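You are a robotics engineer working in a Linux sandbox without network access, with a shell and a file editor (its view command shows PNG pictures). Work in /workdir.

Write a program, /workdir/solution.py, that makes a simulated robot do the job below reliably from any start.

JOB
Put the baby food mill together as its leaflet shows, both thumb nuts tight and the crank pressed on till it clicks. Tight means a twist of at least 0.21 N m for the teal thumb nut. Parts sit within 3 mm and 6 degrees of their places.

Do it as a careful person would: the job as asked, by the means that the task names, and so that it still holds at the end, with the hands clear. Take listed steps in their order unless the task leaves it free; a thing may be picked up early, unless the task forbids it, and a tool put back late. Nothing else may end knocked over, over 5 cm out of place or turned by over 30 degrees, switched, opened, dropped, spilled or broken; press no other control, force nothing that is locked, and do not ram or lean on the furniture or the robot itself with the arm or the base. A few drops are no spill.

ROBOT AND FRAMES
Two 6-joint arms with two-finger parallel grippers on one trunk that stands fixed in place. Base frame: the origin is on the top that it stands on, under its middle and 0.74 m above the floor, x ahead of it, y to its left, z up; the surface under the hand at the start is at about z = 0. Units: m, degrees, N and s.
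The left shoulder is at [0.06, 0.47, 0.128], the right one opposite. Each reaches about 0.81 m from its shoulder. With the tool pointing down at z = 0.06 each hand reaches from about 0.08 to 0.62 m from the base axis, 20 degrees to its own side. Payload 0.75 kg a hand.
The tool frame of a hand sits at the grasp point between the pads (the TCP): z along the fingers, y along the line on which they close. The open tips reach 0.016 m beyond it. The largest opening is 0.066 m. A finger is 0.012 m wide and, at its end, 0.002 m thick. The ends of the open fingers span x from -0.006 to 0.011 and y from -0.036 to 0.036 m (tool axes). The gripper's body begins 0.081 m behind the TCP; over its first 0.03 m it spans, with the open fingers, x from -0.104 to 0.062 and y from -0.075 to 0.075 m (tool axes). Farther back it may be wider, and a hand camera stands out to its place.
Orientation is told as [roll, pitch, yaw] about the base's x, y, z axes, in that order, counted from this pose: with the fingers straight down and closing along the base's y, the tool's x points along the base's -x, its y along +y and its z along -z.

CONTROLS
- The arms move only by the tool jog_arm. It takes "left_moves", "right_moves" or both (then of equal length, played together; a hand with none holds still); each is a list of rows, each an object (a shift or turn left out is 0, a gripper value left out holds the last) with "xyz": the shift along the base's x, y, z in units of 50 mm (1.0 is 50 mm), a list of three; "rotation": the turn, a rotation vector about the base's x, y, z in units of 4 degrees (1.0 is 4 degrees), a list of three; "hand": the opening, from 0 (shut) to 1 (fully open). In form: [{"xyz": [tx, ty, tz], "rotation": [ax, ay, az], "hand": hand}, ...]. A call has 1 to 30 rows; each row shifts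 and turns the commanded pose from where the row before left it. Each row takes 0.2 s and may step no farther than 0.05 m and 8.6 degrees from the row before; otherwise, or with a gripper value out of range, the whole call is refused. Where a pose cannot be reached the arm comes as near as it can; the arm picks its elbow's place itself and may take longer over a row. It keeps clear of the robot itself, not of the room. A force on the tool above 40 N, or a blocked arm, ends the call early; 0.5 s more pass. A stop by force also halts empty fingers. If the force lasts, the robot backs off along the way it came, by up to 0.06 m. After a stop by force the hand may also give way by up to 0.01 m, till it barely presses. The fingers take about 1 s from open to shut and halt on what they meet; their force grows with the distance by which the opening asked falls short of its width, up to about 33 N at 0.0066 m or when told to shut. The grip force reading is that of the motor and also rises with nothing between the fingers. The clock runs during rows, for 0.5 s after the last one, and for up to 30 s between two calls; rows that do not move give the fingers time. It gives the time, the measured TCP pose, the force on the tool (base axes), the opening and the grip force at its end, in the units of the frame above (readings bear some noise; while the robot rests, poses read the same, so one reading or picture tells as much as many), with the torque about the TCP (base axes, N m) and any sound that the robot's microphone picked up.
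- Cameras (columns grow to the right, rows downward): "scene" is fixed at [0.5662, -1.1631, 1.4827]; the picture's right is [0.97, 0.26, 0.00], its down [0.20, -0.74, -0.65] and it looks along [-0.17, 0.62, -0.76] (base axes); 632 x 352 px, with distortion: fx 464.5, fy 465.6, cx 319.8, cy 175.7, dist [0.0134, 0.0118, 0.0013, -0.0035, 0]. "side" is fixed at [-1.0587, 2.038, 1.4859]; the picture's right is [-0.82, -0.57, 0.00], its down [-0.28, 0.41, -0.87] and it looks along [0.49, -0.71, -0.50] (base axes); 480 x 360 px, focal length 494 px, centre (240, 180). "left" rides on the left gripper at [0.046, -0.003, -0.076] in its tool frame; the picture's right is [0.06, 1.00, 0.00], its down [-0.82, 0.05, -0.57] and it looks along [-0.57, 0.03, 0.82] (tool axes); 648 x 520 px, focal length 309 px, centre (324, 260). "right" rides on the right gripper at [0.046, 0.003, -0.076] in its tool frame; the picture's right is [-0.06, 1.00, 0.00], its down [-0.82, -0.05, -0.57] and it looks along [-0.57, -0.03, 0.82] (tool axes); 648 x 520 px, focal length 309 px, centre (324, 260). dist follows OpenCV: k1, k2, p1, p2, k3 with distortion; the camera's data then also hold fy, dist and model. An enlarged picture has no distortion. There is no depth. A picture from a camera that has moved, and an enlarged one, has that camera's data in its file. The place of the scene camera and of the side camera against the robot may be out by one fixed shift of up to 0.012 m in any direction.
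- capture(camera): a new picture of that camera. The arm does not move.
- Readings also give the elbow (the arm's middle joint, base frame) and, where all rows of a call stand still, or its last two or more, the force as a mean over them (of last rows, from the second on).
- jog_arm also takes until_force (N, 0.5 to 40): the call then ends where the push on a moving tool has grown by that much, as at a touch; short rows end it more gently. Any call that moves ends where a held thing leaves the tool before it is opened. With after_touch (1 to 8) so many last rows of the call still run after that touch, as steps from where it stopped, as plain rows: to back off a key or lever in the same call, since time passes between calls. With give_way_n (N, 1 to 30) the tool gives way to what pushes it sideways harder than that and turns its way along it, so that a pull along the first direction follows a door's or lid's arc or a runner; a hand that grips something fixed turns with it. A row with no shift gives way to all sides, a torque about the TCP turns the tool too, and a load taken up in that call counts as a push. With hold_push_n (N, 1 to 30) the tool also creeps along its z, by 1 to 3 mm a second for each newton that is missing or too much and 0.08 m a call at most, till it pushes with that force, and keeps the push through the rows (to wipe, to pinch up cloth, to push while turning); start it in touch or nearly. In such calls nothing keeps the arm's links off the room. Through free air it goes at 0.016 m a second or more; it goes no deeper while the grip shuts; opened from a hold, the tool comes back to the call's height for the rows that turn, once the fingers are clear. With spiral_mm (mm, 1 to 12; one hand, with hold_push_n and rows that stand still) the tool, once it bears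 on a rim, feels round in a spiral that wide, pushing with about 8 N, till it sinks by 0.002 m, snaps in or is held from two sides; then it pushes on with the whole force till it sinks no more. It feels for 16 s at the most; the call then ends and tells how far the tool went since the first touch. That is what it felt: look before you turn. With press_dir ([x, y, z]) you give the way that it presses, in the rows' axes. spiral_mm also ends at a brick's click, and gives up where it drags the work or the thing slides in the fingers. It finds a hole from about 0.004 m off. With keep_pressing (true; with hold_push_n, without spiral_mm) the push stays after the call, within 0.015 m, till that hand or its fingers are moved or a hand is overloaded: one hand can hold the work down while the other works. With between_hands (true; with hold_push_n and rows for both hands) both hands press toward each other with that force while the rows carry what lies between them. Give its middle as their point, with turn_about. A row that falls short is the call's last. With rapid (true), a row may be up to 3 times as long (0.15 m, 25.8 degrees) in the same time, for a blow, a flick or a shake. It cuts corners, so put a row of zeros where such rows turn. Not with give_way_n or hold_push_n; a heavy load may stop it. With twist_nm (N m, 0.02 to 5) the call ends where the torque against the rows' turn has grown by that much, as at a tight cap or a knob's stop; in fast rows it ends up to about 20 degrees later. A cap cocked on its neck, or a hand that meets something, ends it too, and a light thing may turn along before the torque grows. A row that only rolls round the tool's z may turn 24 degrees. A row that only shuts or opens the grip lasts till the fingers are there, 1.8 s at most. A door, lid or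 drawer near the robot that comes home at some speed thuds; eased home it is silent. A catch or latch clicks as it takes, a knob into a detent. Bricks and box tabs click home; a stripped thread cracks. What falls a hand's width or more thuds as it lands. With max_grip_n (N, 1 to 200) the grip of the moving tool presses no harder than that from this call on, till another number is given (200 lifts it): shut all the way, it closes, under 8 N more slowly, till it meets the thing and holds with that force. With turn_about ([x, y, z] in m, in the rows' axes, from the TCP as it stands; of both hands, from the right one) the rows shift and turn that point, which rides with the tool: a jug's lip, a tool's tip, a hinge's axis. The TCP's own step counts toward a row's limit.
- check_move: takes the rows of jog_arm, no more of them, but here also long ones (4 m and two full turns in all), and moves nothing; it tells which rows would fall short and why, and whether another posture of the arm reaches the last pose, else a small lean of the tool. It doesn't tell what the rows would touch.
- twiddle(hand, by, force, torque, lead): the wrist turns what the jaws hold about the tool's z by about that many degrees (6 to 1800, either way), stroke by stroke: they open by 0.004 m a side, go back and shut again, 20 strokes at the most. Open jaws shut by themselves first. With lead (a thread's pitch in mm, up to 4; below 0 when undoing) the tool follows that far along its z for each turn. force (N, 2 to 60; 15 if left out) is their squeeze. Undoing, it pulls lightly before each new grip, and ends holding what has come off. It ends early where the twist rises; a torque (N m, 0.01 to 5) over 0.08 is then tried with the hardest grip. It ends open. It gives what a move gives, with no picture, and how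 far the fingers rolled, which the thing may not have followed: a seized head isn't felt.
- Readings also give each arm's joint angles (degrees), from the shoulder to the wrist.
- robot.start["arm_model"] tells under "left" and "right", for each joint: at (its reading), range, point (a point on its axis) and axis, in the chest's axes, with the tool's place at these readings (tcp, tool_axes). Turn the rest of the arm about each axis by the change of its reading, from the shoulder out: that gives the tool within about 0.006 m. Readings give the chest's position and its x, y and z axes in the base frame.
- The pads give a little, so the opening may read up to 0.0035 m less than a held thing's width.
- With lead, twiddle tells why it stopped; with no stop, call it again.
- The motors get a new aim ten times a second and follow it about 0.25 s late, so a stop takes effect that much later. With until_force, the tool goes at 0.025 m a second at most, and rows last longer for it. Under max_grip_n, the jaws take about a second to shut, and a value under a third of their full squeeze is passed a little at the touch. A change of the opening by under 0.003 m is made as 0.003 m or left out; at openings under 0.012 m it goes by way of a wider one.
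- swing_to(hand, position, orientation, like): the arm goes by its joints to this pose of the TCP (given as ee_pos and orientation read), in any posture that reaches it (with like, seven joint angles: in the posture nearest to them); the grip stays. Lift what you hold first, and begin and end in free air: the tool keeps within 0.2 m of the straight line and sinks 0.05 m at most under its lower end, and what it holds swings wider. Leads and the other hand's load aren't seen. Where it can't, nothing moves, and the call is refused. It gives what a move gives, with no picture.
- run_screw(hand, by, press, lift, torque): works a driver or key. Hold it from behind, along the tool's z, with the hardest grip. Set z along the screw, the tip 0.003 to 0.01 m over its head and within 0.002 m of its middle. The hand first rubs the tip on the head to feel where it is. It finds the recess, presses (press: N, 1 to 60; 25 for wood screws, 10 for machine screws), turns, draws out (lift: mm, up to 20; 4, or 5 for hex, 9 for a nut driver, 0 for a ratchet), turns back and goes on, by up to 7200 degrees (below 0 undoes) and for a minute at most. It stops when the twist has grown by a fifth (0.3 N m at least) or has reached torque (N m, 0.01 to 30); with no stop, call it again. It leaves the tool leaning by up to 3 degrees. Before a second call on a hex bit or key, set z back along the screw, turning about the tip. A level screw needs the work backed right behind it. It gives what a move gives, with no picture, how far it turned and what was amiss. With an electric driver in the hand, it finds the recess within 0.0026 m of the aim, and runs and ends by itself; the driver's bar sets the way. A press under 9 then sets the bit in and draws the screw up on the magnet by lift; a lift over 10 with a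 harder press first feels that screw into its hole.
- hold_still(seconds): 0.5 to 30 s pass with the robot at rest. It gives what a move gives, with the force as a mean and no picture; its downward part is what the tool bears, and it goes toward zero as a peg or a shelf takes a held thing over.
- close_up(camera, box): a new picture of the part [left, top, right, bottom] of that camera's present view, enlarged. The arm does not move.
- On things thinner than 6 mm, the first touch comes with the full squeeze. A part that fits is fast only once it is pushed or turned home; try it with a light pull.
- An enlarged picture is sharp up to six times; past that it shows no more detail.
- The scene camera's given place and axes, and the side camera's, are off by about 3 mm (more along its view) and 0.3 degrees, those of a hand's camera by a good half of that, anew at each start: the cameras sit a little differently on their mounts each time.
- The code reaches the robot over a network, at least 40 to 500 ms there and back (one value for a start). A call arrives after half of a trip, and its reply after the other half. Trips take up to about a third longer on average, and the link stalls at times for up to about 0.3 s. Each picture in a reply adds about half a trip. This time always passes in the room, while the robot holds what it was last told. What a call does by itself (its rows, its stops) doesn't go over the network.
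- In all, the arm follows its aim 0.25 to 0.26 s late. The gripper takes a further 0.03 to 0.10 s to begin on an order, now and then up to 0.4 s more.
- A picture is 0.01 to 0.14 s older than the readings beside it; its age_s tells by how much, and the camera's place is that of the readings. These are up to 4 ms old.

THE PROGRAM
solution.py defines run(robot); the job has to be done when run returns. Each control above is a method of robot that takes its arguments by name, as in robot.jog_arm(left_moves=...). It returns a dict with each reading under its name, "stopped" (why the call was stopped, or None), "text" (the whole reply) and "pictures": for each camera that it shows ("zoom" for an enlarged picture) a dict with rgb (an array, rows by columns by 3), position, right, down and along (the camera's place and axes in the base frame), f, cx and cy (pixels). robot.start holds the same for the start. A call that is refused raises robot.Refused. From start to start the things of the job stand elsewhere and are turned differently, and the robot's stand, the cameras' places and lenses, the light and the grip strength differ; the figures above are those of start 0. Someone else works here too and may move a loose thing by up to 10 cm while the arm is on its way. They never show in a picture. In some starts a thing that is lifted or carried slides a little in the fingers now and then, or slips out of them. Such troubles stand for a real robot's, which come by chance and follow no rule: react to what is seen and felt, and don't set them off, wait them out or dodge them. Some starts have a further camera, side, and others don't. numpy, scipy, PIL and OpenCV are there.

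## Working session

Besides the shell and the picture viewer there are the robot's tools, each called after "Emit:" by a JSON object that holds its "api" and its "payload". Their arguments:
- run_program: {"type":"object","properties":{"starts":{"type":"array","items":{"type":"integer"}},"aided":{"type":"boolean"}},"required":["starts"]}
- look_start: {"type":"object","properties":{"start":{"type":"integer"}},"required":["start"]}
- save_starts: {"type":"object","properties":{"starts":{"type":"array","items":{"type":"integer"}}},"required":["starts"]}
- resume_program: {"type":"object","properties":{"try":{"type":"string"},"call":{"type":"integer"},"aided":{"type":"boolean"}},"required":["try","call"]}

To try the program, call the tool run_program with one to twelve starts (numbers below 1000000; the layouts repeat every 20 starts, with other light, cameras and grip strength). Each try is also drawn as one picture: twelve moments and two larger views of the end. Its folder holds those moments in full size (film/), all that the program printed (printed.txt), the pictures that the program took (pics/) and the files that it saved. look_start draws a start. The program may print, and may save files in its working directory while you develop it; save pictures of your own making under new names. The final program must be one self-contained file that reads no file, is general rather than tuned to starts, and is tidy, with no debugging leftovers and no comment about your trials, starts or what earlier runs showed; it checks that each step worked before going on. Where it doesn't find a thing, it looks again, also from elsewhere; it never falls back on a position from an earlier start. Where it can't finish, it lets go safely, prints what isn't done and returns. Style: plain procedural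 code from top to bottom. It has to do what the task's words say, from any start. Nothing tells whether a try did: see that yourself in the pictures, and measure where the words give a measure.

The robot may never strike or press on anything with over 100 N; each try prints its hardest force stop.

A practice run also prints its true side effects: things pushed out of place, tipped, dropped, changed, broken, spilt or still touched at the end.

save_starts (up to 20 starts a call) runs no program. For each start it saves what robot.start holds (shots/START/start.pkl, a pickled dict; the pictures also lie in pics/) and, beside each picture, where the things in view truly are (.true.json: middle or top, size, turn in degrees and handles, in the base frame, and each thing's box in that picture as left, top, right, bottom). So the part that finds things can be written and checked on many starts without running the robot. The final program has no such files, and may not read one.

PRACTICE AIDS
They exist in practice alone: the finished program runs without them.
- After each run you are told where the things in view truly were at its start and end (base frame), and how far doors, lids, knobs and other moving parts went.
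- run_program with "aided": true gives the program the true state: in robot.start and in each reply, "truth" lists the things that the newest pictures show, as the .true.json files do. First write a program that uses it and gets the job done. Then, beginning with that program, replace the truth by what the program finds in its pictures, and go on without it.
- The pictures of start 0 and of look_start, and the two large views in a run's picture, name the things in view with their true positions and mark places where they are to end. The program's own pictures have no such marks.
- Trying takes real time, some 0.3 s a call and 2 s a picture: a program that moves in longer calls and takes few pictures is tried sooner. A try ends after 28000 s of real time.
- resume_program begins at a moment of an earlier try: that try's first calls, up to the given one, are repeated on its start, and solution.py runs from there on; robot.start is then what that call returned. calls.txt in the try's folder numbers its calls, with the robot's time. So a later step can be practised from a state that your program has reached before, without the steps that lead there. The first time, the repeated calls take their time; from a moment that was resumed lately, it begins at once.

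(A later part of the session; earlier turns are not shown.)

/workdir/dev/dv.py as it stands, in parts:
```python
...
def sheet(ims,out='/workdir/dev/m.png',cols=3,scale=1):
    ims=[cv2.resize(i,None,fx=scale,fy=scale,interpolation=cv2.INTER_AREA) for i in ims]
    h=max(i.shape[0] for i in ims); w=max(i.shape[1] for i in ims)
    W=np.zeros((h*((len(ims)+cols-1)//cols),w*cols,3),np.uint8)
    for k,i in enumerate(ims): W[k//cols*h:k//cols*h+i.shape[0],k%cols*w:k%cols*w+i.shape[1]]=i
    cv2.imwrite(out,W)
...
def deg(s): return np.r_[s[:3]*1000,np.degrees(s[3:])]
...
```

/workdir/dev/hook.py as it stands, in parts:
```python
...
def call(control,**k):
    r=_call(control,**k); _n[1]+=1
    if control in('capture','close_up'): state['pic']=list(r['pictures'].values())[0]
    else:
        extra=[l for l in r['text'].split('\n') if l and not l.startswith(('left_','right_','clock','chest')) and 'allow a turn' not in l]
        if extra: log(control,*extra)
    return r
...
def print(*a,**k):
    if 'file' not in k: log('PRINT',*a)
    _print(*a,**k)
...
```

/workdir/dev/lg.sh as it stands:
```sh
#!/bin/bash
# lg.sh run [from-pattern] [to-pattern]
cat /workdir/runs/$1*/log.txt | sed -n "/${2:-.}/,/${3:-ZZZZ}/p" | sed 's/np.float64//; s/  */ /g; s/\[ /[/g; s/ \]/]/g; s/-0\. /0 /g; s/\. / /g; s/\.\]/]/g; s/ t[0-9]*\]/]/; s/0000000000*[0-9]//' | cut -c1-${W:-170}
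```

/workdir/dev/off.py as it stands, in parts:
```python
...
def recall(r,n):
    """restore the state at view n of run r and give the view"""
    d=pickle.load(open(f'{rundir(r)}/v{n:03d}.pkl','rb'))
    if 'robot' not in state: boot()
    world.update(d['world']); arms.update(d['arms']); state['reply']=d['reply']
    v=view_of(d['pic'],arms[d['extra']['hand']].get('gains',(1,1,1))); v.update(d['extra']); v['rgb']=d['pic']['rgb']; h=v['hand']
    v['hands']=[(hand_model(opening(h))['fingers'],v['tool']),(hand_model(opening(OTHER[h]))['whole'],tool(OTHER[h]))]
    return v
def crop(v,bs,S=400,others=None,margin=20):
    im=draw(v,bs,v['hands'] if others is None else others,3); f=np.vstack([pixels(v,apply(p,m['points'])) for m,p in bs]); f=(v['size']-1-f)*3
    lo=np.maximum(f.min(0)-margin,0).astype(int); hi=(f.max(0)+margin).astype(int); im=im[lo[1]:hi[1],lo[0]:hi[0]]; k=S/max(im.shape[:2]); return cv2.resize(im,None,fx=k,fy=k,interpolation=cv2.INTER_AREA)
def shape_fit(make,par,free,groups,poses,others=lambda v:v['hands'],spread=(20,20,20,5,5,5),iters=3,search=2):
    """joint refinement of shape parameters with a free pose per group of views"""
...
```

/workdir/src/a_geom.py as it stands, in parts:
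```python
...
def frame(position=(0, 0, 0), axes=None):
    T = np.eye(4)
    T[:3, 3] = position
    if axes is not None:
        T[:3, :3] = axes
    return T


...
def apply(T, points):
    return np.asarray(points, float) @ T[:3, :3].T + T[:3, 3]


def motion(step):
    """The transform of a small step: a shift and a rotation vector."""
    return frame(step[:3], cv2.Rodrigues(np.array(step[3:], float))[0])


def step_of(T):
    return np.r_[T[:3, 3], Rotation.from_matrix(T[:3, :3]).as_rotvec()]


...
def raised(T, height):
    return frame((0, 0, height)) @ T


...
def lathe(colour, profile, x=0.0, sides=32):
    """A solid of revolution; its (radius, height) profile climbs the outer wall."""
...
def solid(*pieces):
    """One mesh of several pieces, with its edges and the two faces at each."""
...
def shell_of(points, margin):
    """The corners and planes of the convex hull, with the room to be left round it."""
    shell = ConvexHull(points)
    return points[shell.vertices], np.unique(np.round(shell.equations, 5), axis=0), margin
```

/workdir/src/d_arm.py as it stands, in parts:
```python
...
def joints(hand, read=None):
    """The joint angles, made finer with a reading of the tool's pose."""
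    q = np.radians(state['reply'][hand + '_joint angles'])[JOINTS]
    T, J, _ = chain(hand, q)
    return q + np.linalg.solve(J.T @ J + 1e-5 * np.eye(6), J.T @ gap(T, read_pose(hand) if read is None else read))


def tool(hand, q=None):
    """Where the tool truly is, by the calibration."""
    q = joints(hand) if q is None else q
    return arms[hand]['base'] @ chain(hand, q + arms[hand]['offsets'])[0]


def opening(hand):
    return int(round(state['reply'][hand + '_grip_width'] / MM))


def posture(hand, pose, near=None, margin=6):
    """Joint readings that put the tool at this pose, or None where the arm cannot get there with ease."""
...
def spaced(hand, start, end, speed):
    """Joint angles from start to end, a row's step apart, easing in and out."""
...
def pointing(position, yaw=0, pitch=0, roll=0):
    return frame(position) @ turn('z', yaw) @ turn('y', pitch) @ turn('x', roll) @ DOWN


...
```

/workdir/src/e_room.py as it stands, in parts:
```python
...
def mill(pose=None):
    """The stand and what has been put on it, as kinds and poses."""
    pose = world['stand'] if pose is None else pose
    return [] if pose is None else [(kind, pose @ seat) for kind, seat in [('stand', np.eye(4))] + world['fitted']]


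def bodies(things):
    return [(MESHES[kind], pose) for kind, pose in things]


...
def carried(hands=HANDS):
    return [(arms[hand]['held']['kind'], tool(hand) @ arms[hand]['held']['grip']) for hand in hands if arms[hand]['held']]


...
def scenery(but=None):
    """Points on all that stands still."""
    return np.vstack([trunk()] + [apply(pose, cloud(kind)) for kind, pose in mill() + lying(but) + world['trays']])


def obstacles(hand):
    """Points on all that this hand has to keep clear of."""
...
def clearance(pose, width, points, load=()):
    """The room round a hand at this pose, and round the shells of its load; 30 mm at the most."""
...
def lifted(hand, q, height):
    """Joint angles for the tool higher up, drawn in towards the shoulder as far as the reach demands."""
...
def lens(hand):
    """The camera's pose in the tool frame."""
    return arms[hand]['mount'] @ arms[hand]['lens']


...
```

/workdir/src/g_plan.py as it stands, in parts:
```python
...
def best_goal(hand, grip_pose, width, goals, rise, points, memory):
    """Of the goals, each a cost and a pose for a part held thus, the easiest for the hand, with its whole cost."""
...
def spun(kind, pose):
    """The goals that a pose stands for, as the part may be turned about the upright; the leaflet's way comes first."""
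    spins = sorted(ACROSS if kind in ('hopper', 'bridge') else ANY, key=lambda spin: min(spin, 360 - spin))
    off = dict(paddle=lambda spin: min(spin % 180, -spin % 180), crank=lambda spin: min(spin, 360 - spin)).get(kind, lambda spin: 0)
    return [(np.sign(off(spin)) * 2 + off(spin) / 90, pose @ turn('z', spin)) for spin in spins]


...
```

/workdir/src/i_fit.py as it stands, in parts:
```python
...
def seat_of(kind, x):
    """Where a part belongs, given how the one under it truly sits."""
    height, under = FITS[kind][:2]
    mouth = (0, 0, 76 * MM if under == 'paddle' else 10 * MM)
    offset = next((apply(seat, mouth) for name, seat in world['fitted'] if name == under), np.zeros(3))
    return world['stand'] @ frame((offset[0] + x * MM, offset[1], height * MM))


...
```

```bash
cd /workdir; sed -i "s/if l and not l.startswith(('left_','right_','clock','chest'))/if l and not l.startswith(('left_','right_','clock','chest','head pan'))/" dev/hook.py; sed -i 's#^cat /workdir/runs/$1\*/log.txt#cat /workdir/runs/$1*/log.txt | grep -v "head pan, tilt: \\[[^]]*\\]$"#' dev/lg.sh; cat > dev/q.py <<'E'
exec(open('/workdir/dev/off.py').read())
ims=[]
for n in (56,60,61,62,122,123):
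    v=recall('35.2',n); k,p=carried()[0]
    ims.append(crop(v,bodies([(k,p)]),400,v['hands']+bodies(mill()),120))
sheet(ims)
E
python dev/q.py; bash dev/lg.sh 035_start3 'MARK paddle' 'carry_to' | head -90
```

```text
[c169 v69] MARK paddle
[c173 v70] inspect paddle True 0.89 [473 -297 37] up [-0.01 0 1]
[c173 v70] choose paddle ('right', (1.8), 'w', 8, 28, 'tilt', 25, [-2.2, 1.3, 39.6])
[c174 v70] grip r 28 -> 27.7 0.1
[c176 v71] sharpen 0.94 [473 -297.2 36.6] [-0.01 0 1]
[c177 v71] glide r [1.3 -0.4 -0.4 0.3 0 -0.2] F [-1 -1 0]
[c178 v72] sharpen 0.91 [473.2 -297.4 36.2] [-0.02 0 1]
[c182 v72] glide r [-1.2 -0.4 -2.2 -0.2 0.7 -0.2] F [0 0 1]
[c183 v72] grip r 0 -> 6.5 33.2
[c184 v72] glide r [1.6 0.1 1.4 0.1 -0.3 0.4] F [0 0 -2]
[c185 v73] load 0.93 slid [-1.4 0.5 -1.2 -0.5 -0.5 0.3] at [367.9 175.7 27.2 -0.2 1.4 -45.6]
[c185 v73] !! travel the right hand finds no free way
[c185 v73] PRINT Trying again: the right hand finds no free way.
[c189 v74] load 0.93 slid [-1 -0.2 -0.1 0.4 0.2 -0.1] at [89.3 -145.7 21 0.1 -0.3 14.3]
[c190 v74] glide r [-0.9 -0.1 -1.1 -0.1 -0.1 0.2] F [0 2 0]
[c191 v74] glide r [-0.6 -0.1 -1.1 -0.2 -0.1 0.3] F [1 -1 -1]
[c192 v74] grip r 17 -> 17.5 0.0
[c193 v74] glide r [-0.2 -1.4 1.4 0 0.2 -0.1] F [0 1 -1]
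[c195 v75] inspect paddle True 0.93 [145 -19 35] up [0 0 1]
[c195 v75] choose paddle ('left', (0.1), 'w', 8, 28, 'tilt', 8, [-0.8, -0.2, 39.1])
[c197 v75] grip l 28 -> 28.1 0.0
[c199 v76] sharpen 0.91 [144.1 -20 36] [0 0 1]
[c200 v76] glide l [1 1.8 -1 0.1 0.2 0.2] F [0 -1 0]
[c201 v77] sharpen 0.93 [143.8 -19.8 36.5] [0 0 1]
[c203 v77] glide l [0.6 -0.2 -0.6 0 -0.1 -0.1] F [-1 1 -1]
[c204 v77] grip l 0 -> 6.5 33.0
[c205 v77] glide l [0.3 -1.8 2.7 -0.4 -0.1 -0.2] F [0 1 -2]
[c206 v78] load 0.91 slid [0.2 -0.5 -0.5 -0.6 -0.3 0.1] at [87.6 -149.2 26.2 -0.1 1.2 -165.5]
[c208 v79] load 0.94 slid [0 -0.3 -0.3 0.3 0 -0] at [2.1 1.1 135.1 -0.1 -0.3 -179.9]
[c211 v81] register l 0.97 [-0.8 0.3 0.4 0 0.3 0.1]
[c212 v82] load 0.9 slid [0.1 -0.2 -0.9 0.2 0.2 0.3] at [2.4 0.2 136.1 0 0.6 179.8]
[c213 v82] glide l [0.1 0 -0.7 0.1 -0.2 -0] F [0 0 -0]
[c215 v84] load 0.83 slid [0.1 0.1 -0.2 -0.1 0.2 -0.1] at [2.3 0.4 102.1 -0.1 0.1 179.8]
[c216 v84] glide l [-0.4 0.2 -1.1 0.3 0.1 -0] F [0 -1 2]
[c217 v84] glide l [0.3 -0.8 1.1 0 0 0] F [0 1 -0]
[c218 v84] glide l [0 0.5 -1.7 0.4 0.1 0] F [0 -2 1]
[c219 v85] register l 1.0 [1 0.2 -0.2 0.2 -0.2 0.1]
[c220 v86] load 0.83 slid [0 0.4 -0.3 -0.1 -0.7 -0.4] at [2.7 0.9 83.1 -1.3 -0.4 180]
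[c221 v86] grip l 17 -> 16.299999999999997 0.1
[c222 v86] glide l [-0.7 2 2 -0.1 0 0.1] F [2 -4 0]
[c224 v88] sight_at_mill paddle 2 0.64 share 0.64 [2.5 0.9 83 -1.3 -0.6 180] True
[c224 v88] MARK sleeve
[c227 v89] inspect sleeve True 0.95 [223 -130 16] up [0.01 0.01 1]
[c227 v89] choose sleeve ('left', (2.0), 'w', 18, 38, 'tilt', 35, [0.9, -3.3, 10.1])
[c229 v89] grip l 38 -> 37.6 0.0
[c231 v90] sharpen 1.0 [222.1 -132.2 15.1] [0 0.02 1]
[c232 v90] glide l [0.2 -1.5 -0.7 -0.1 0 0.2] F [1 0 -1]
[c233 v91] sharpen 0.9 [221.8 -131.5 16.4] [0 0.02 1]
[c237 v91] glide l [-0.4 1.1 -2.3 0.5 -0.1 0] F [0 1 0]
[c238 v91] grip l 0 -> 16.0 32.7
[c239 v91] glide l [-0.1 0.3 2.6 -0.3 -0.2 -0.2] F [1 -1 -0]
[c240 v92] load 0.73 slid [-1 0.1 4.1 0 0 -0] at [204.6 -70.2 28.6 1 1 90.6]
[c242 v93] load 0.78 slid [-0.3 -0.1 0.3 0 0 -0] at [1.8 0.7 182.6 -0.1 -0.3 90.1]
[c246 v96] load 0.61 slid [0 -0.7 -4.5 0.8 18.2 -0.2] at [-5.7 -2.4 186.4 9.2 17.8 88.8]
[c250 v96] glide l [0.6 -0.5 2 -0.6 0 0.5] F [1 -2 -1]
[c252 v98] load 0.7 slid [0.3 0 -0.8 0 0 0] at [0 -0.7 160.8 0.7 0.5 89]
[c253 v98] glide l [-0.1 -0.3 -0.3 0 0 -0.2] F [1 0 0]
[c255 v100] load 0.68 slid [0.2 0.3 -0.3 0 0 0] at [0.9 0.6 163 0.1 0 89.2]
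[c256 v100] glide l [0.2 -0.4 -1.5 0.1 0 0.1] F [-1 0 1]
[c260 v100] glide l [-0.3 0.2 -6.4 0.6 0.2 0] F [-1 3 9]
[c261 v100] glide l [0 0.3 2.2 -0.2 -0.2 0.1] F [2 -1 -1]
[c263 v102] load 0.69 slid [-0.3 0.2 -0.1 0 0 -0] at [1.3 0.3 161 0 0.3 89.1]
[c264 v102] glide l [-0.1 -1.1 -0.4 -0.3 -0.3 -0.3] F [0 0 -1]
[c268 v102] glide l [-1.2 1.6 -5.7 0.7 0.4 -0.1] F [-1 3 8]
[c269 v102] glide l [0.9 -0.9 2.4 -0.3 -0.4 0] F [0 0 -1]
[c271 v104] load 0.74 slid [0 -0.1 0.3 0 0 -0] at [0.8 -0.8 160.4 -0.1 0.5 88.9]
[c275 v104] glide l [-0.9 -0.8 -0.6 -0.1 0.1 -0.4] F [-1 2 -0]
[c277 v106] load 0.7 slid [0 -0.2 -0.1 0 0 -0] at [0.7 1.2 163.2 0.1 0 89.3]
[c278 v106] glide l [0.5 -1.3 -0.6 -0.2 -0.4 -0] F [-1 0 -1]
[c282 v106] glide l [-0.6 0.1 -4.7 0.7 0.2 -0] F [-2 5 10]
[c283 v106] glide l [0.2 -0.6 1.8 -0.1 -0.3 0.2] F [1 -1 -2]
[c283 v106] !! insert the sleeve does not go into its place
[c283 v106] PRINT Trying again: the sleeve does not go into its place.
[c284 v106] !! carry_to the sleeve is held so that it cannot be put in place
```

View /workdir/dev/m.png

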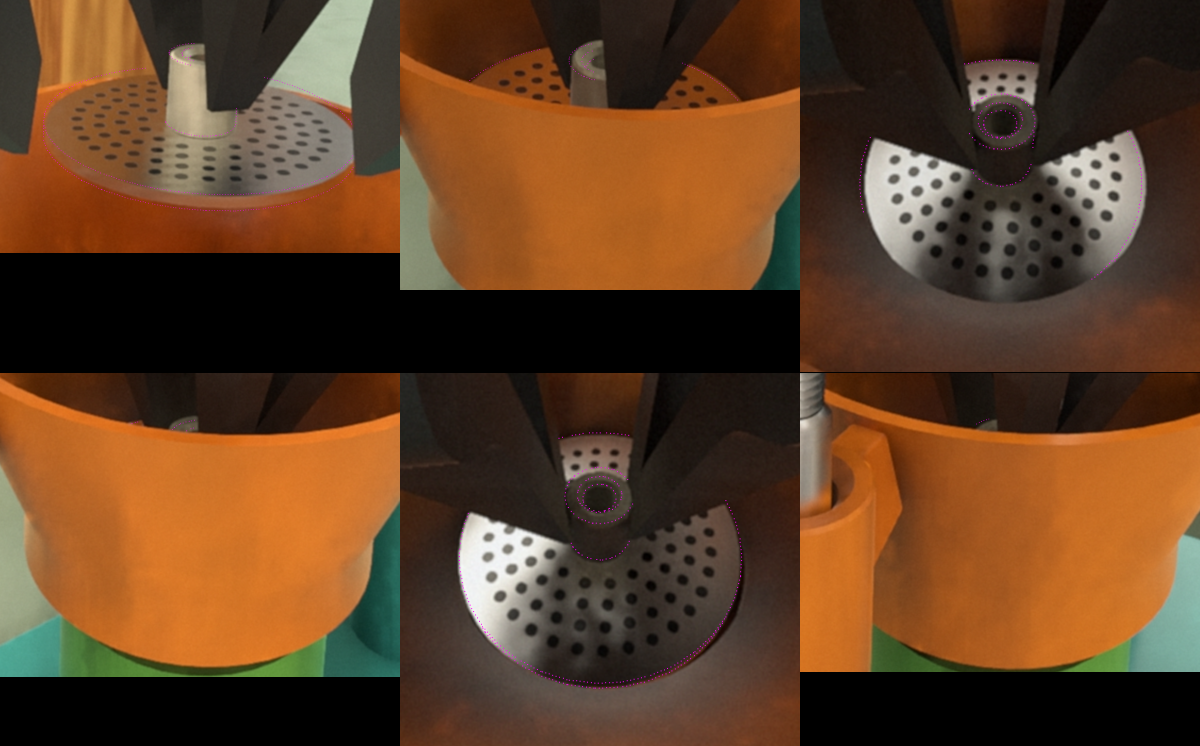

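```bash
cd /workdir; cat > dev/q.py <<'E'
exec(open('/workdir/dev/off.py').read())
ims=[]
for n in (92,93,95,96,97,98,99,100,105,106):
    v=recall('35.3',n); k,p=carried()[0]
    ims.append(crop(v,bodies([(k,p)]),330,v['hands']+bodies(mill()),120))
sheet(ims,cols=4)
E
python dev/q.py
```

```text
(no output)
```

View /workdir/dev/m.png

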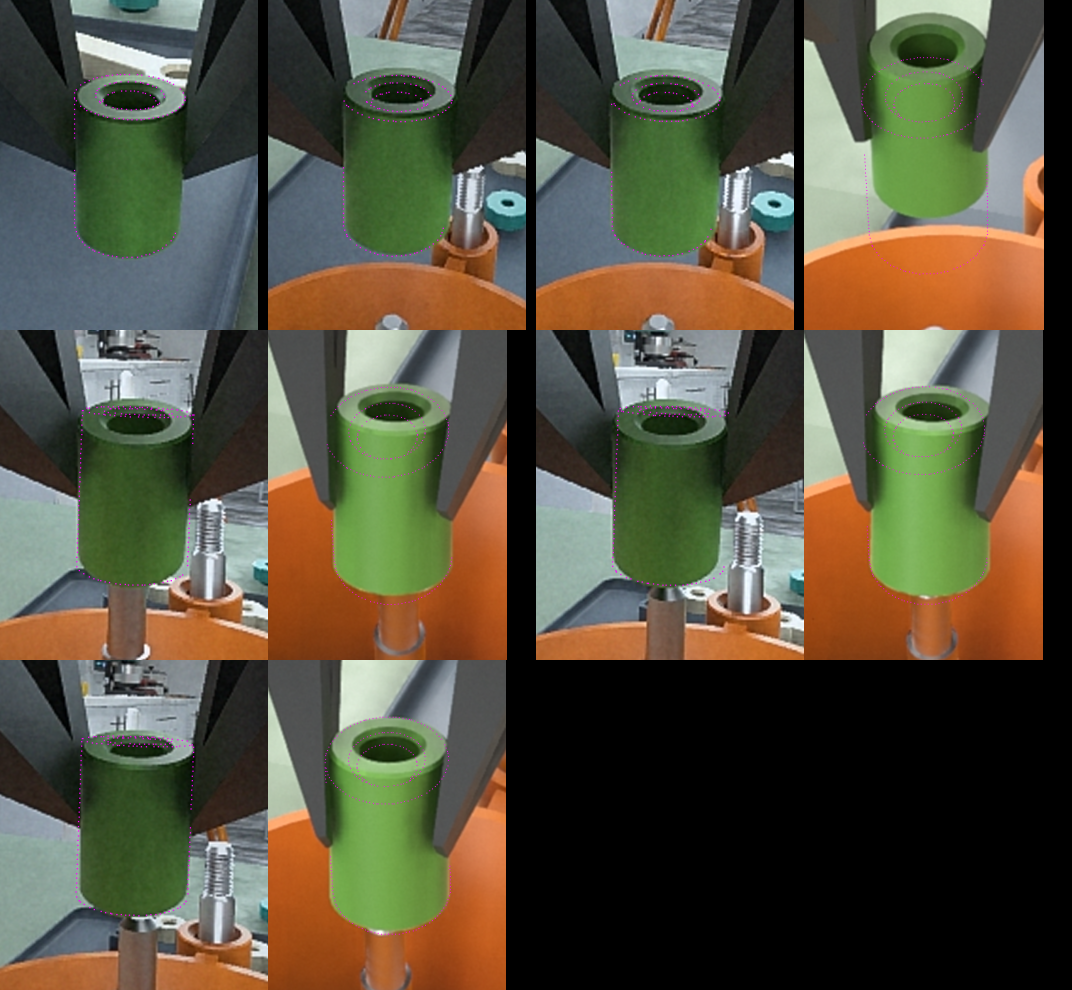

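```bash
cd /workdir; cat > dev/q.py <<'E'
exec(open('/workdir/dev/off.py').read())
def explain(hand,goal):
    arms[hand]['base'] = arms[hand]['footing']
    start, points, held = joints(hand), obstacles(hand), arms[hand]['held']
    load = [shell_of(apply(held['grip'], MESHES[held['kind']]['points']), 0)] if held else []
    print('start',np.degrees(start),'goal',np.degrees(goal), tool(hand)[:3,3],tool(hand,goal)[:3,3],'other',tool(OTHER[hand])[:3,3])
    for up,down in ((0,0),(0.04,0.04),(0.09,0.09),(0.15,0.15),(0.22,0.22)):
        stops = [start] + [lifted(hand, q, height) for q, height in ((start, up), (goal, down)) if height] + [goal]
        print(up,[(tool(hand,q)[:3,3]*1000).round() for q in stops])
        path = [q for a, b in zip(stops, stops[1:]) for q in spaced(hand, a, b, 0.16)]
        print('  ',[int(1000*clearance(tool(hand,q),opening(hand),points,load)) for q in [start]+path])
v=recall('35.2',125); world['fitted'].append(('sieve',frame((0,0,0.079))))
explain('right',posture('right',pointing((0.24, -0.36, 0.26), 30)))
v=recall('35.3',73); held=arms['right']['held']
g=best_goal('right', held['grip'], held['width'], spun('paddle',seat_of('paddle',0)), 0.055, scenery(), {})[1]
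explain('right',posture('right',raised(g,0.055)@inv(held['grip'])))
E
python dev/q.py
```

```text
start [69.72 27.93 69.29 -2.88 75.57  9.05] goal [ 31.99 -27.68 110.48  -1.78  99.11   0.63] [0.25 0.02 0.13] [ 0.24 -0.36  0.26] other [0.21 0.12 0.19]
0 [array([249.,  16., 130.]), array([ 239., -360.,  259.])]
   [16, 11, 4, 15, 18, 30, 30, 30, 30, 30, 30, 30, 30, 30, 30, 30, 30, 30]
0.04 [array([249.,  16., 130.]), array([249.,  16., 170.]), array([ 239., -360.,  299.]), array([ 239., -360.,  259.])]
   [16, 24, 30, 27, 30, 29, 30, 30, 30, 30, 30, 30, 30, 30, 30, 30, 30, 30, 30, 30, 30, 30]
0.09 [array([249.,  16., 130.]), array([249.,  16., 220.]), array([ 239., -360.,  349.]), array([ 239., -360.,  259.])]
   [16, 28, 30, 30, 30, 30, 30, 30, 30, 30, 30, 30, 30, 30, 30, 30, 30, 30, 30, 30, 30, 30, 30, 30]
0.15 [array([249.,  16., 130.]), array([249.,  16., 280.]), array([ 239., -360.,  259.]), array([ 239., -360.,  259.])]
   [16, 20, 27, 30, 22, 20, 21, 24, 26, 30, 30, 30, 30, 30, 30, 30, 30, 30, 30, 30, 30, 30, 30, 30, 30, 30]
0.22 [array([249.,  16., 130.]), array([223., -49., 350.]), array([ 239., -360.,  259.]), array([ 239., -360.,  259.])]
   [16, 20, 27, 30, 30, 30, 30, 30, 30, 30, 30, 30, 30, 30, 30, 30, 30, 30, 30, 30, 30, 30, 30, 30, 30, 30]
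start [ 22.4    7.56 113.52  -1.92  33.94  16.63] goal [65.86 29.54 57.89  0.74 67.71 10.59] [ 0.47 -0.3   0.08] [0.29 0.07 0.19] other [0.24 0.36 0.26]
0 [array([ 470., -297.,   83.]), array([293.,  68., 195.])]
   [16, 8, 1, 2, -11, -7, -1, 6, 17, 30, 30, 30, 30, 24, -3, 1, 10, 17]
0.04 [array([ 470., -297.,   83.]), array([ 470., -297.,  123.]), array([293.,  68., 235.]), array([293.,  68., 195.])]
   [16, 18, 18, 8, 0, 2, -13, -9, -3, 4, 15, 28, 30, 30, 30, 30, 30, 30, 30, 30, 30, 17]
0.09 [array([ 470., -297.,   83.]), array([ 470., -297.,  173.]), array([293.,  68., 285.]), array([293.,  68., 195.])]
   [16, 17, 17, 18, 8, -1, -2, -19, -16, -11, -2, 7, 21, 30, 30, 30, 30, 30, 30, 30, 30, 30, 30, 30, 30, 21, 17]
0.15 [array([ 470., -297.,   83.]), array([ 470., -297.,  233.]), array([265.,   4., 345.]), array([293.,  68., 195.])]
   [16, 18, 16, 15, 15, 16, 17, 18, 8, 7, 0, 5, 15, 27, 30, 30, 30, 30, 30, 30, 30, 30, 30, 30, 30, 30, 30, 30, 29, 19, 17]
0.22 [array([ 470., -297.,   83.]), array([ 470., -297.,  303.]), array([245., -42., 415.]), array([293.,  68., 195.])]
   [16, 17, 15, 13, 12, 11, 12, 13, 15, 17, 18, 7, 11, 5, 16, 30, 30, 30, 30, 30, 30, 30, 30, 30, 30, 30, 30, 30, 30, 30, 30, 30, 30, 30, 19, 17]
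```

```bash
cd /workdir; for s in 3 6; do bash dev/lg.sh 035_start$s 'MARK hopper' 'grip l 0' ; done; tail -3 runs/035_start5/calls.txt; ls -la --time-style=full-iso runs/035_start*/v001.pkl runs/035_start*/log.txt; cat runs/035_start5/printed.txt
```

```text
[c80 v34] MARK hopper
[c83 v35] inspect hopper True 0.97 [381 327 34] up [0 0.01 1]
[c83 v35] choose hopper ('left', (0.3), 'w', 21, 41, 'tilt', 0, [-72.0, 0.0, 42.0])
[c84 v35] grip l 41 -> 41.4 0.0
[c86 v36] sharpen 0.94 [380.8 326.2 33.2] [0 0 1]
[c87 v36] glide l [-0.8 0.2 -1 0.1 0.2 0] F [0 0 0]
[c88 v37] !! sharpen the hopper is not where it was
[c88 v37] PRINT Trying again: the hopper is not where it was.
[c90 v38] inspect hopper True 0.95 [327 327 34] up [0 0.01 1]
[c90 v38] choose hopper ('left', (0.3), 'w', 21, 41, 'tilt', 0, [-72.0, 0.0, 42.0])
[c91 v38] grip l 41 -> 41.4 0.1
[c93 v39] sharpen 0.96 [327.6 326.9 33.3] [0 0.01 1]
[c94 v39] glide l [-0.6 -0.4 -0.9 0.1 0 0.1] F [-1 1 0]
[c95 v40] sharpen 0.94 [327.4 326.6 33] [0 0 1]
[c98 v40] glide l [0.3 0.2 -0.4 -0.1 -0.3 -0.2] F [0 0 -0]
[c99 v40] grip l 0 -> 20.1 32.7
[c78 v34] MARK hopper
[c81 v35] inspect hopper True 0.95 [393 327 33] up [0 -0.01 1]
[c81 v35] choose hopper ('left', (0.3), 'w', 21, 41, 'tilt', 0, [72.0, 0.0, 42.0])
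[c82 v35] grip l 41 -> 41.3 0.0
[c84 v36] sharpen 0.92 [392.1 326.9 33.3] [0 -0.01 1]
[c85 v36] glide l [-0.6 -0.4 -0.9 0.1 -0.1 -0.1] F [2 1 -0]
[c86 v37] !! sharpen the hopper is not where it was
[c86 v37] PRINT Trying again: the hopper is not where it was.
[c88 v38] inspect hopper True 0.96 [346 352 34] up [0 0.01 1]
[c88 v38] choose hopper ('left', (0.3), 'w', 21, 41, 'tilt', 0, [-72.0, 0.0, 42.0])
[c89 v38] grip l 41 -> 41.3 0.1
[c91 v39] sharpen 0.92 [345.1 352.2 33.4] [0 0 1]
[c92 v39] glide l [0.6 -0.8 -0.9 0 0.1 0.1] F [0 0 -0]
[c93 v40] sharpen 0.93 [345 352.2 33.1] [0 0 1]
[c94 v40] glide l [0.6 0.3 0 -0.1 -0.2 -0.1] F [-1 1 -1]
[c95 v40] grip l 0 -> 20.0 32.9
564 875.8 s jog_arm
565 876.7 s swing_to
566 881.2 s jog_arm
-rw-r--r-- 1 agent agent   18135 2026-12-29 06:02:16.469161627 +0000 runs/035_start2/log.txt
-rw-r--r-- 1 agent agent 1017408 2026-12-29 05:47:21.169128904 +0000 runs/035_start2/v001.pkl
-rw-r--r-- 1 agent agent   14621 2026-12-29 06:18:04.267733214 +0000 runs/035_start3/log.txt
-rw-r--r-- 1 agent agent 1017344 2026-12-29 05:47:14.497830229 +0000 runs/035_start3/v001.pkl
-rw-r--r-- 1 agent agent   24952 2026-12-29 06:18:39.857598063 +0000 runs/035_start5/log.txt
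-rw-r--r-- 1 agent agent 1017341 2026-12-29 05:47:21.507099492 +0000 runs/035_start5/v001.pkl
-rw-r--r-- 1 agent agent   45989 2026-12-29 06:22:37.477206254 +0000 runs/035_start6/log.txt
-rw-r--r-- 1 agent agent 1017413 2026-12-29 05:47:24.613860426 +0000 runs/035_start6/v001.pkl
The mill is put together.
```

```bash
cd /workdir; cat > dev/q.py <<'E'
exec(open('/workdir/dev/off.py').read())
def make(p):
    o,b,c,e,h=p['o'],p['b'],p['c'],p['e'],p['h']
    return solid(lathe('green',[(b+c,0),(o-e,0),(o,e),(o,h-e),(o-e,h),(b+c,h),(b,h-c),(b,c)],sides=24))
G=[];P=[]
v=recall('35.3',92); pads=frame((PAD*MM,0,(TIP-4)*MM))
g0=pads@inv(motion(np.array([-0.001,0.0001,0.0041,0,0,0])))@inv(pads)@recall('35.3',93).get('x',np.eye(4))@arms['left']['held']['grip']
for a,b in ((95,96),(97,98),(99,100),(101,102)):
    vb=recall('35.3',b); A=dict(arms['left']); T=tool('left'); va=recall('35.3',a); 
    va['camera']=T@lens('left'); va['hands'][0]=(va['hands'][0][0],T)
    G.append([va,vb]); P.append(T@g0)
par=shape_fit(make,dict(o=9,b=4.4,c=1.2,e=0.6,h=25),['o','c','e','h'],G,P,spread=(5,5,5,1,1,1),search=3)
sheet([crop(v,[(make(par),p)],330,None,100) for g,p in zip(G,P) for v in g],cols=4)
E
python dev/q.py
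```

```text
{'o': 8.98, 'b': 4.4, 'c': -0.01, 'e': 0.82, 'h': 23.86} 
 shares [0.74 0.79 0.75 0.84]
```

View /workdir/dev/m.png

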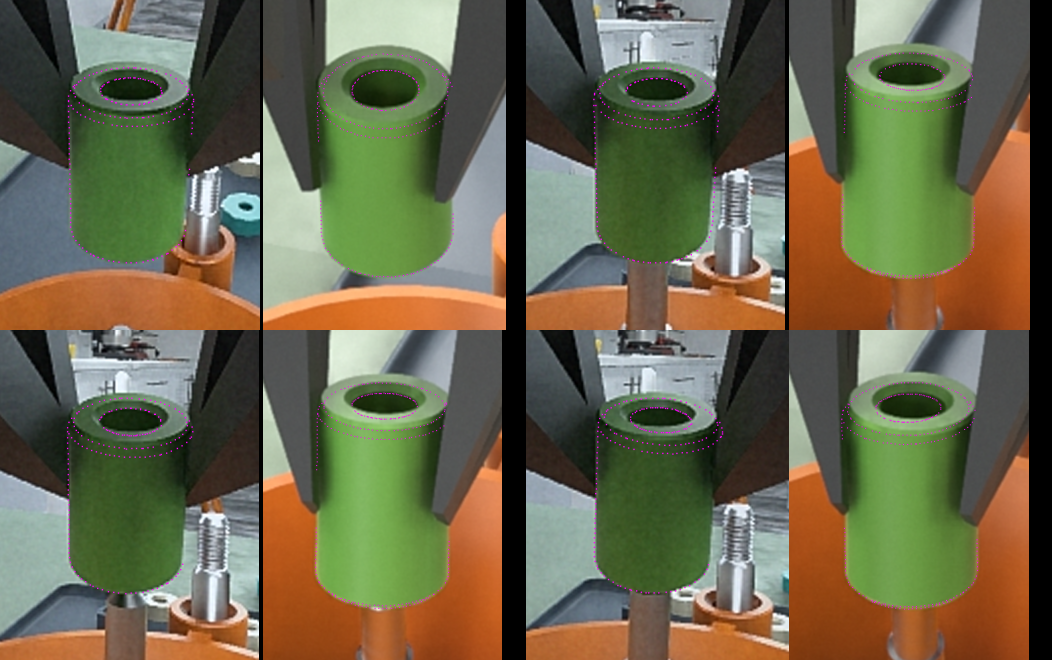

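```bash
cd /workdir; for s in 2 3 5 6; do tail -1 runs/035_start$s/log.txt; done; grep MARK runs/035_start5/log.txt; cat > dev/q.py <<'E'
exec(open('/workdir/dev/off.py').read())
def make(p):
    o,b,c,e,h=p['o'],p['b'],p['c'],p['e'],p['h']
    return solid(lathe('green',[(b+c,0),(o-e,0),(o,e),(o,h-e),(o-e,h),(b+c,h),(b,h-c),(b,c)],sides=24))
G=[];P=[]
v=recall('35.3',92); pads=frame((PAD*MM,0,(TIP-4)*MM))
g0=pads@inv(motion(np.array([-0.001,0.0001,0.0041,0,0,0])))@inv(pads)@recall('35.3',93).get('x',np.eye(4))@arms['left']['held']['grip']
for a,b in ((95,96),(97,98),(99,100),(101,102)):
    vb=recall('35.3',b); A=dict(arms['left']); T=tool('left'); va=recall('35.3',a); 
    va['camera']=T@lens('left'); va['hands'][0]=(va['hands'][0][0],T)
    G.append([va,vb]); P.append(T@g0)
for par in (dict(o=9,b=4.4,c=1.2,e=0.01,h=25),dict(o=9,b=4.4,c=1.2,e=0.5,h=25),dict(o=9,b=4.2,c=1.3,e=0.5,h=25),dict(o=9,b=4.4,c=1.5,e=0.5,h=25.5),dict(o=9,b=4.4,c=1.2,e=0.8,h=25)):
    m=make(par); out=[]; ims=[]
    for g,p in zip(G,P):
        for vs in (g,g[:1]):
            M,s,_=fit(vs,[(m,p)],g[0]['hands'][:1],p,(3,3,3,.02,.02,.02),4); out.append((round(s,2),deg(step_of(inv(p)@M@p))[:3].round(1)))
            if len(vs)==2: ims+=[crop(v,[(m,M@p)],330,None,60) for v in g]
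    print(par,*[f'{a} {b}' for a,b in out],sep='\n   ')
    if par['e']==0.5 and par['c']==1.2: sheet(ims,cols=4)
E
python dev/q.py
```

```text
[c297 v125 t131] jog_arm head pan, tilt: [2.3, 58.8]
[c569 v224 t188] PRINT Giving up: the sleeve could not be put in its place. Not done: sleeve, bridge, nut, nut, crank.
[c565 v180 t133] PRINT The mill is put together.
[c574 v181 t147] jog_arm head pan, tilt: [15.8, 61.5]
[c46 v20 t17] MARK cup
[c80 v34 t24] MARK hopper
[c116 v48 t29] MARK sieve
[c151 v64 t51] MARK paddle
[c190 v80 t71] MARK sleeve
[c223 v94 t81] MARK bridge
[c261 v108 t88] MARK nut
[c384 v132 t98] MARK nut2
[c511 v161 t121] MARK crank
{'o': 9, 'b': 4.4, 'c': 1.2, 'e': 0.01, 'h': 25}
   0.57 [-0.9  2.3  2.2]
   0.79 [ 1.4 -3.2 -2.8]
   0.66 [-1.   2.1  1.9]
   0.86 [ 0.2 -0.1 -0.1]
   0.62 [-0.9  2.6  2.3]
   0.86 [ 0.2 -0.1 -0.1]
   0.65 [-0.8  2.6  2.2]
   0.83 [ 1.3 -2.7 -2.7]
{'o': 9, 'b': 4.4, 'c': 1.2, 'e': 0.5, 'h': 25}
   0.69 [-1.   2.3  1.7]
   0.82 [ 0.9 -1.8 -2.1]
   0.73 [-1.   2.1  1.5]
   0.83 [ 1.  -1.8 -2.1]
   0.7 [-1.   2.7  1.9]
   0.85 [ 1.  -1.8 -2.1]
   0.73 [-0.8  2.7  1.7]
   0.91 [ 0.7 -1.3 -1.8]
{'o': 9, 'b': 4.2, 'c': 1.3, 'e': 0.5, 'h': 25}
   0.68 [-0.9  2.3  1.7]
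   0.82 [ 0.9 -1.8 -2.1]
   0.73 [-1.   2.1  1.5]
   0.83 [ 1.  -1.8 -2.1]
   0.69 [-1.   2.7  1.9]
   0.85 [ 0.9 -1.8 -2.1]
   0.72 [-0.8  2.7  1.7]
   0.9 [ 0.8 -1.3 -1.8]
{'o': 9, 'b': 4.4, 'c': 1.5, 'e': 0.5, 'h': 25.5}
   0.64 [-0.9  2.2  1.6]
   0.81 [ 1.4 -3.  -3.1]
   0.65 [-1.   2.1  1.5]
   0.84 [ 1.4 -2.8 -3. ]
   0.61 [-0.9  2.6  1.9]
   0.9 [ 0.1  0.3 -0.2]
   0.65 [-0.8  2.6  1.7]
   0.87 [ 1.2 -2.4 -2.9]
{'o': 9, 'b': 4.4, 'c': 1.2, 'e': 0.8, 'h': 25}
   0.63 [-0.9  2.3  1.4]
   0.83 [ 0.6 -0.9 -1.6]
   0.7 [-1.   2.2  1.3]
   0.83 [ 0.6 -0.9 -1.6]
   0.69 [-1.   2.7  1.7]
   0.87 [ 0.6 -0.8 -1.6]
   0.7 [-0.8  2.7  1.5]
   0.88 [ 0.4 -0.4 -1.3]
```

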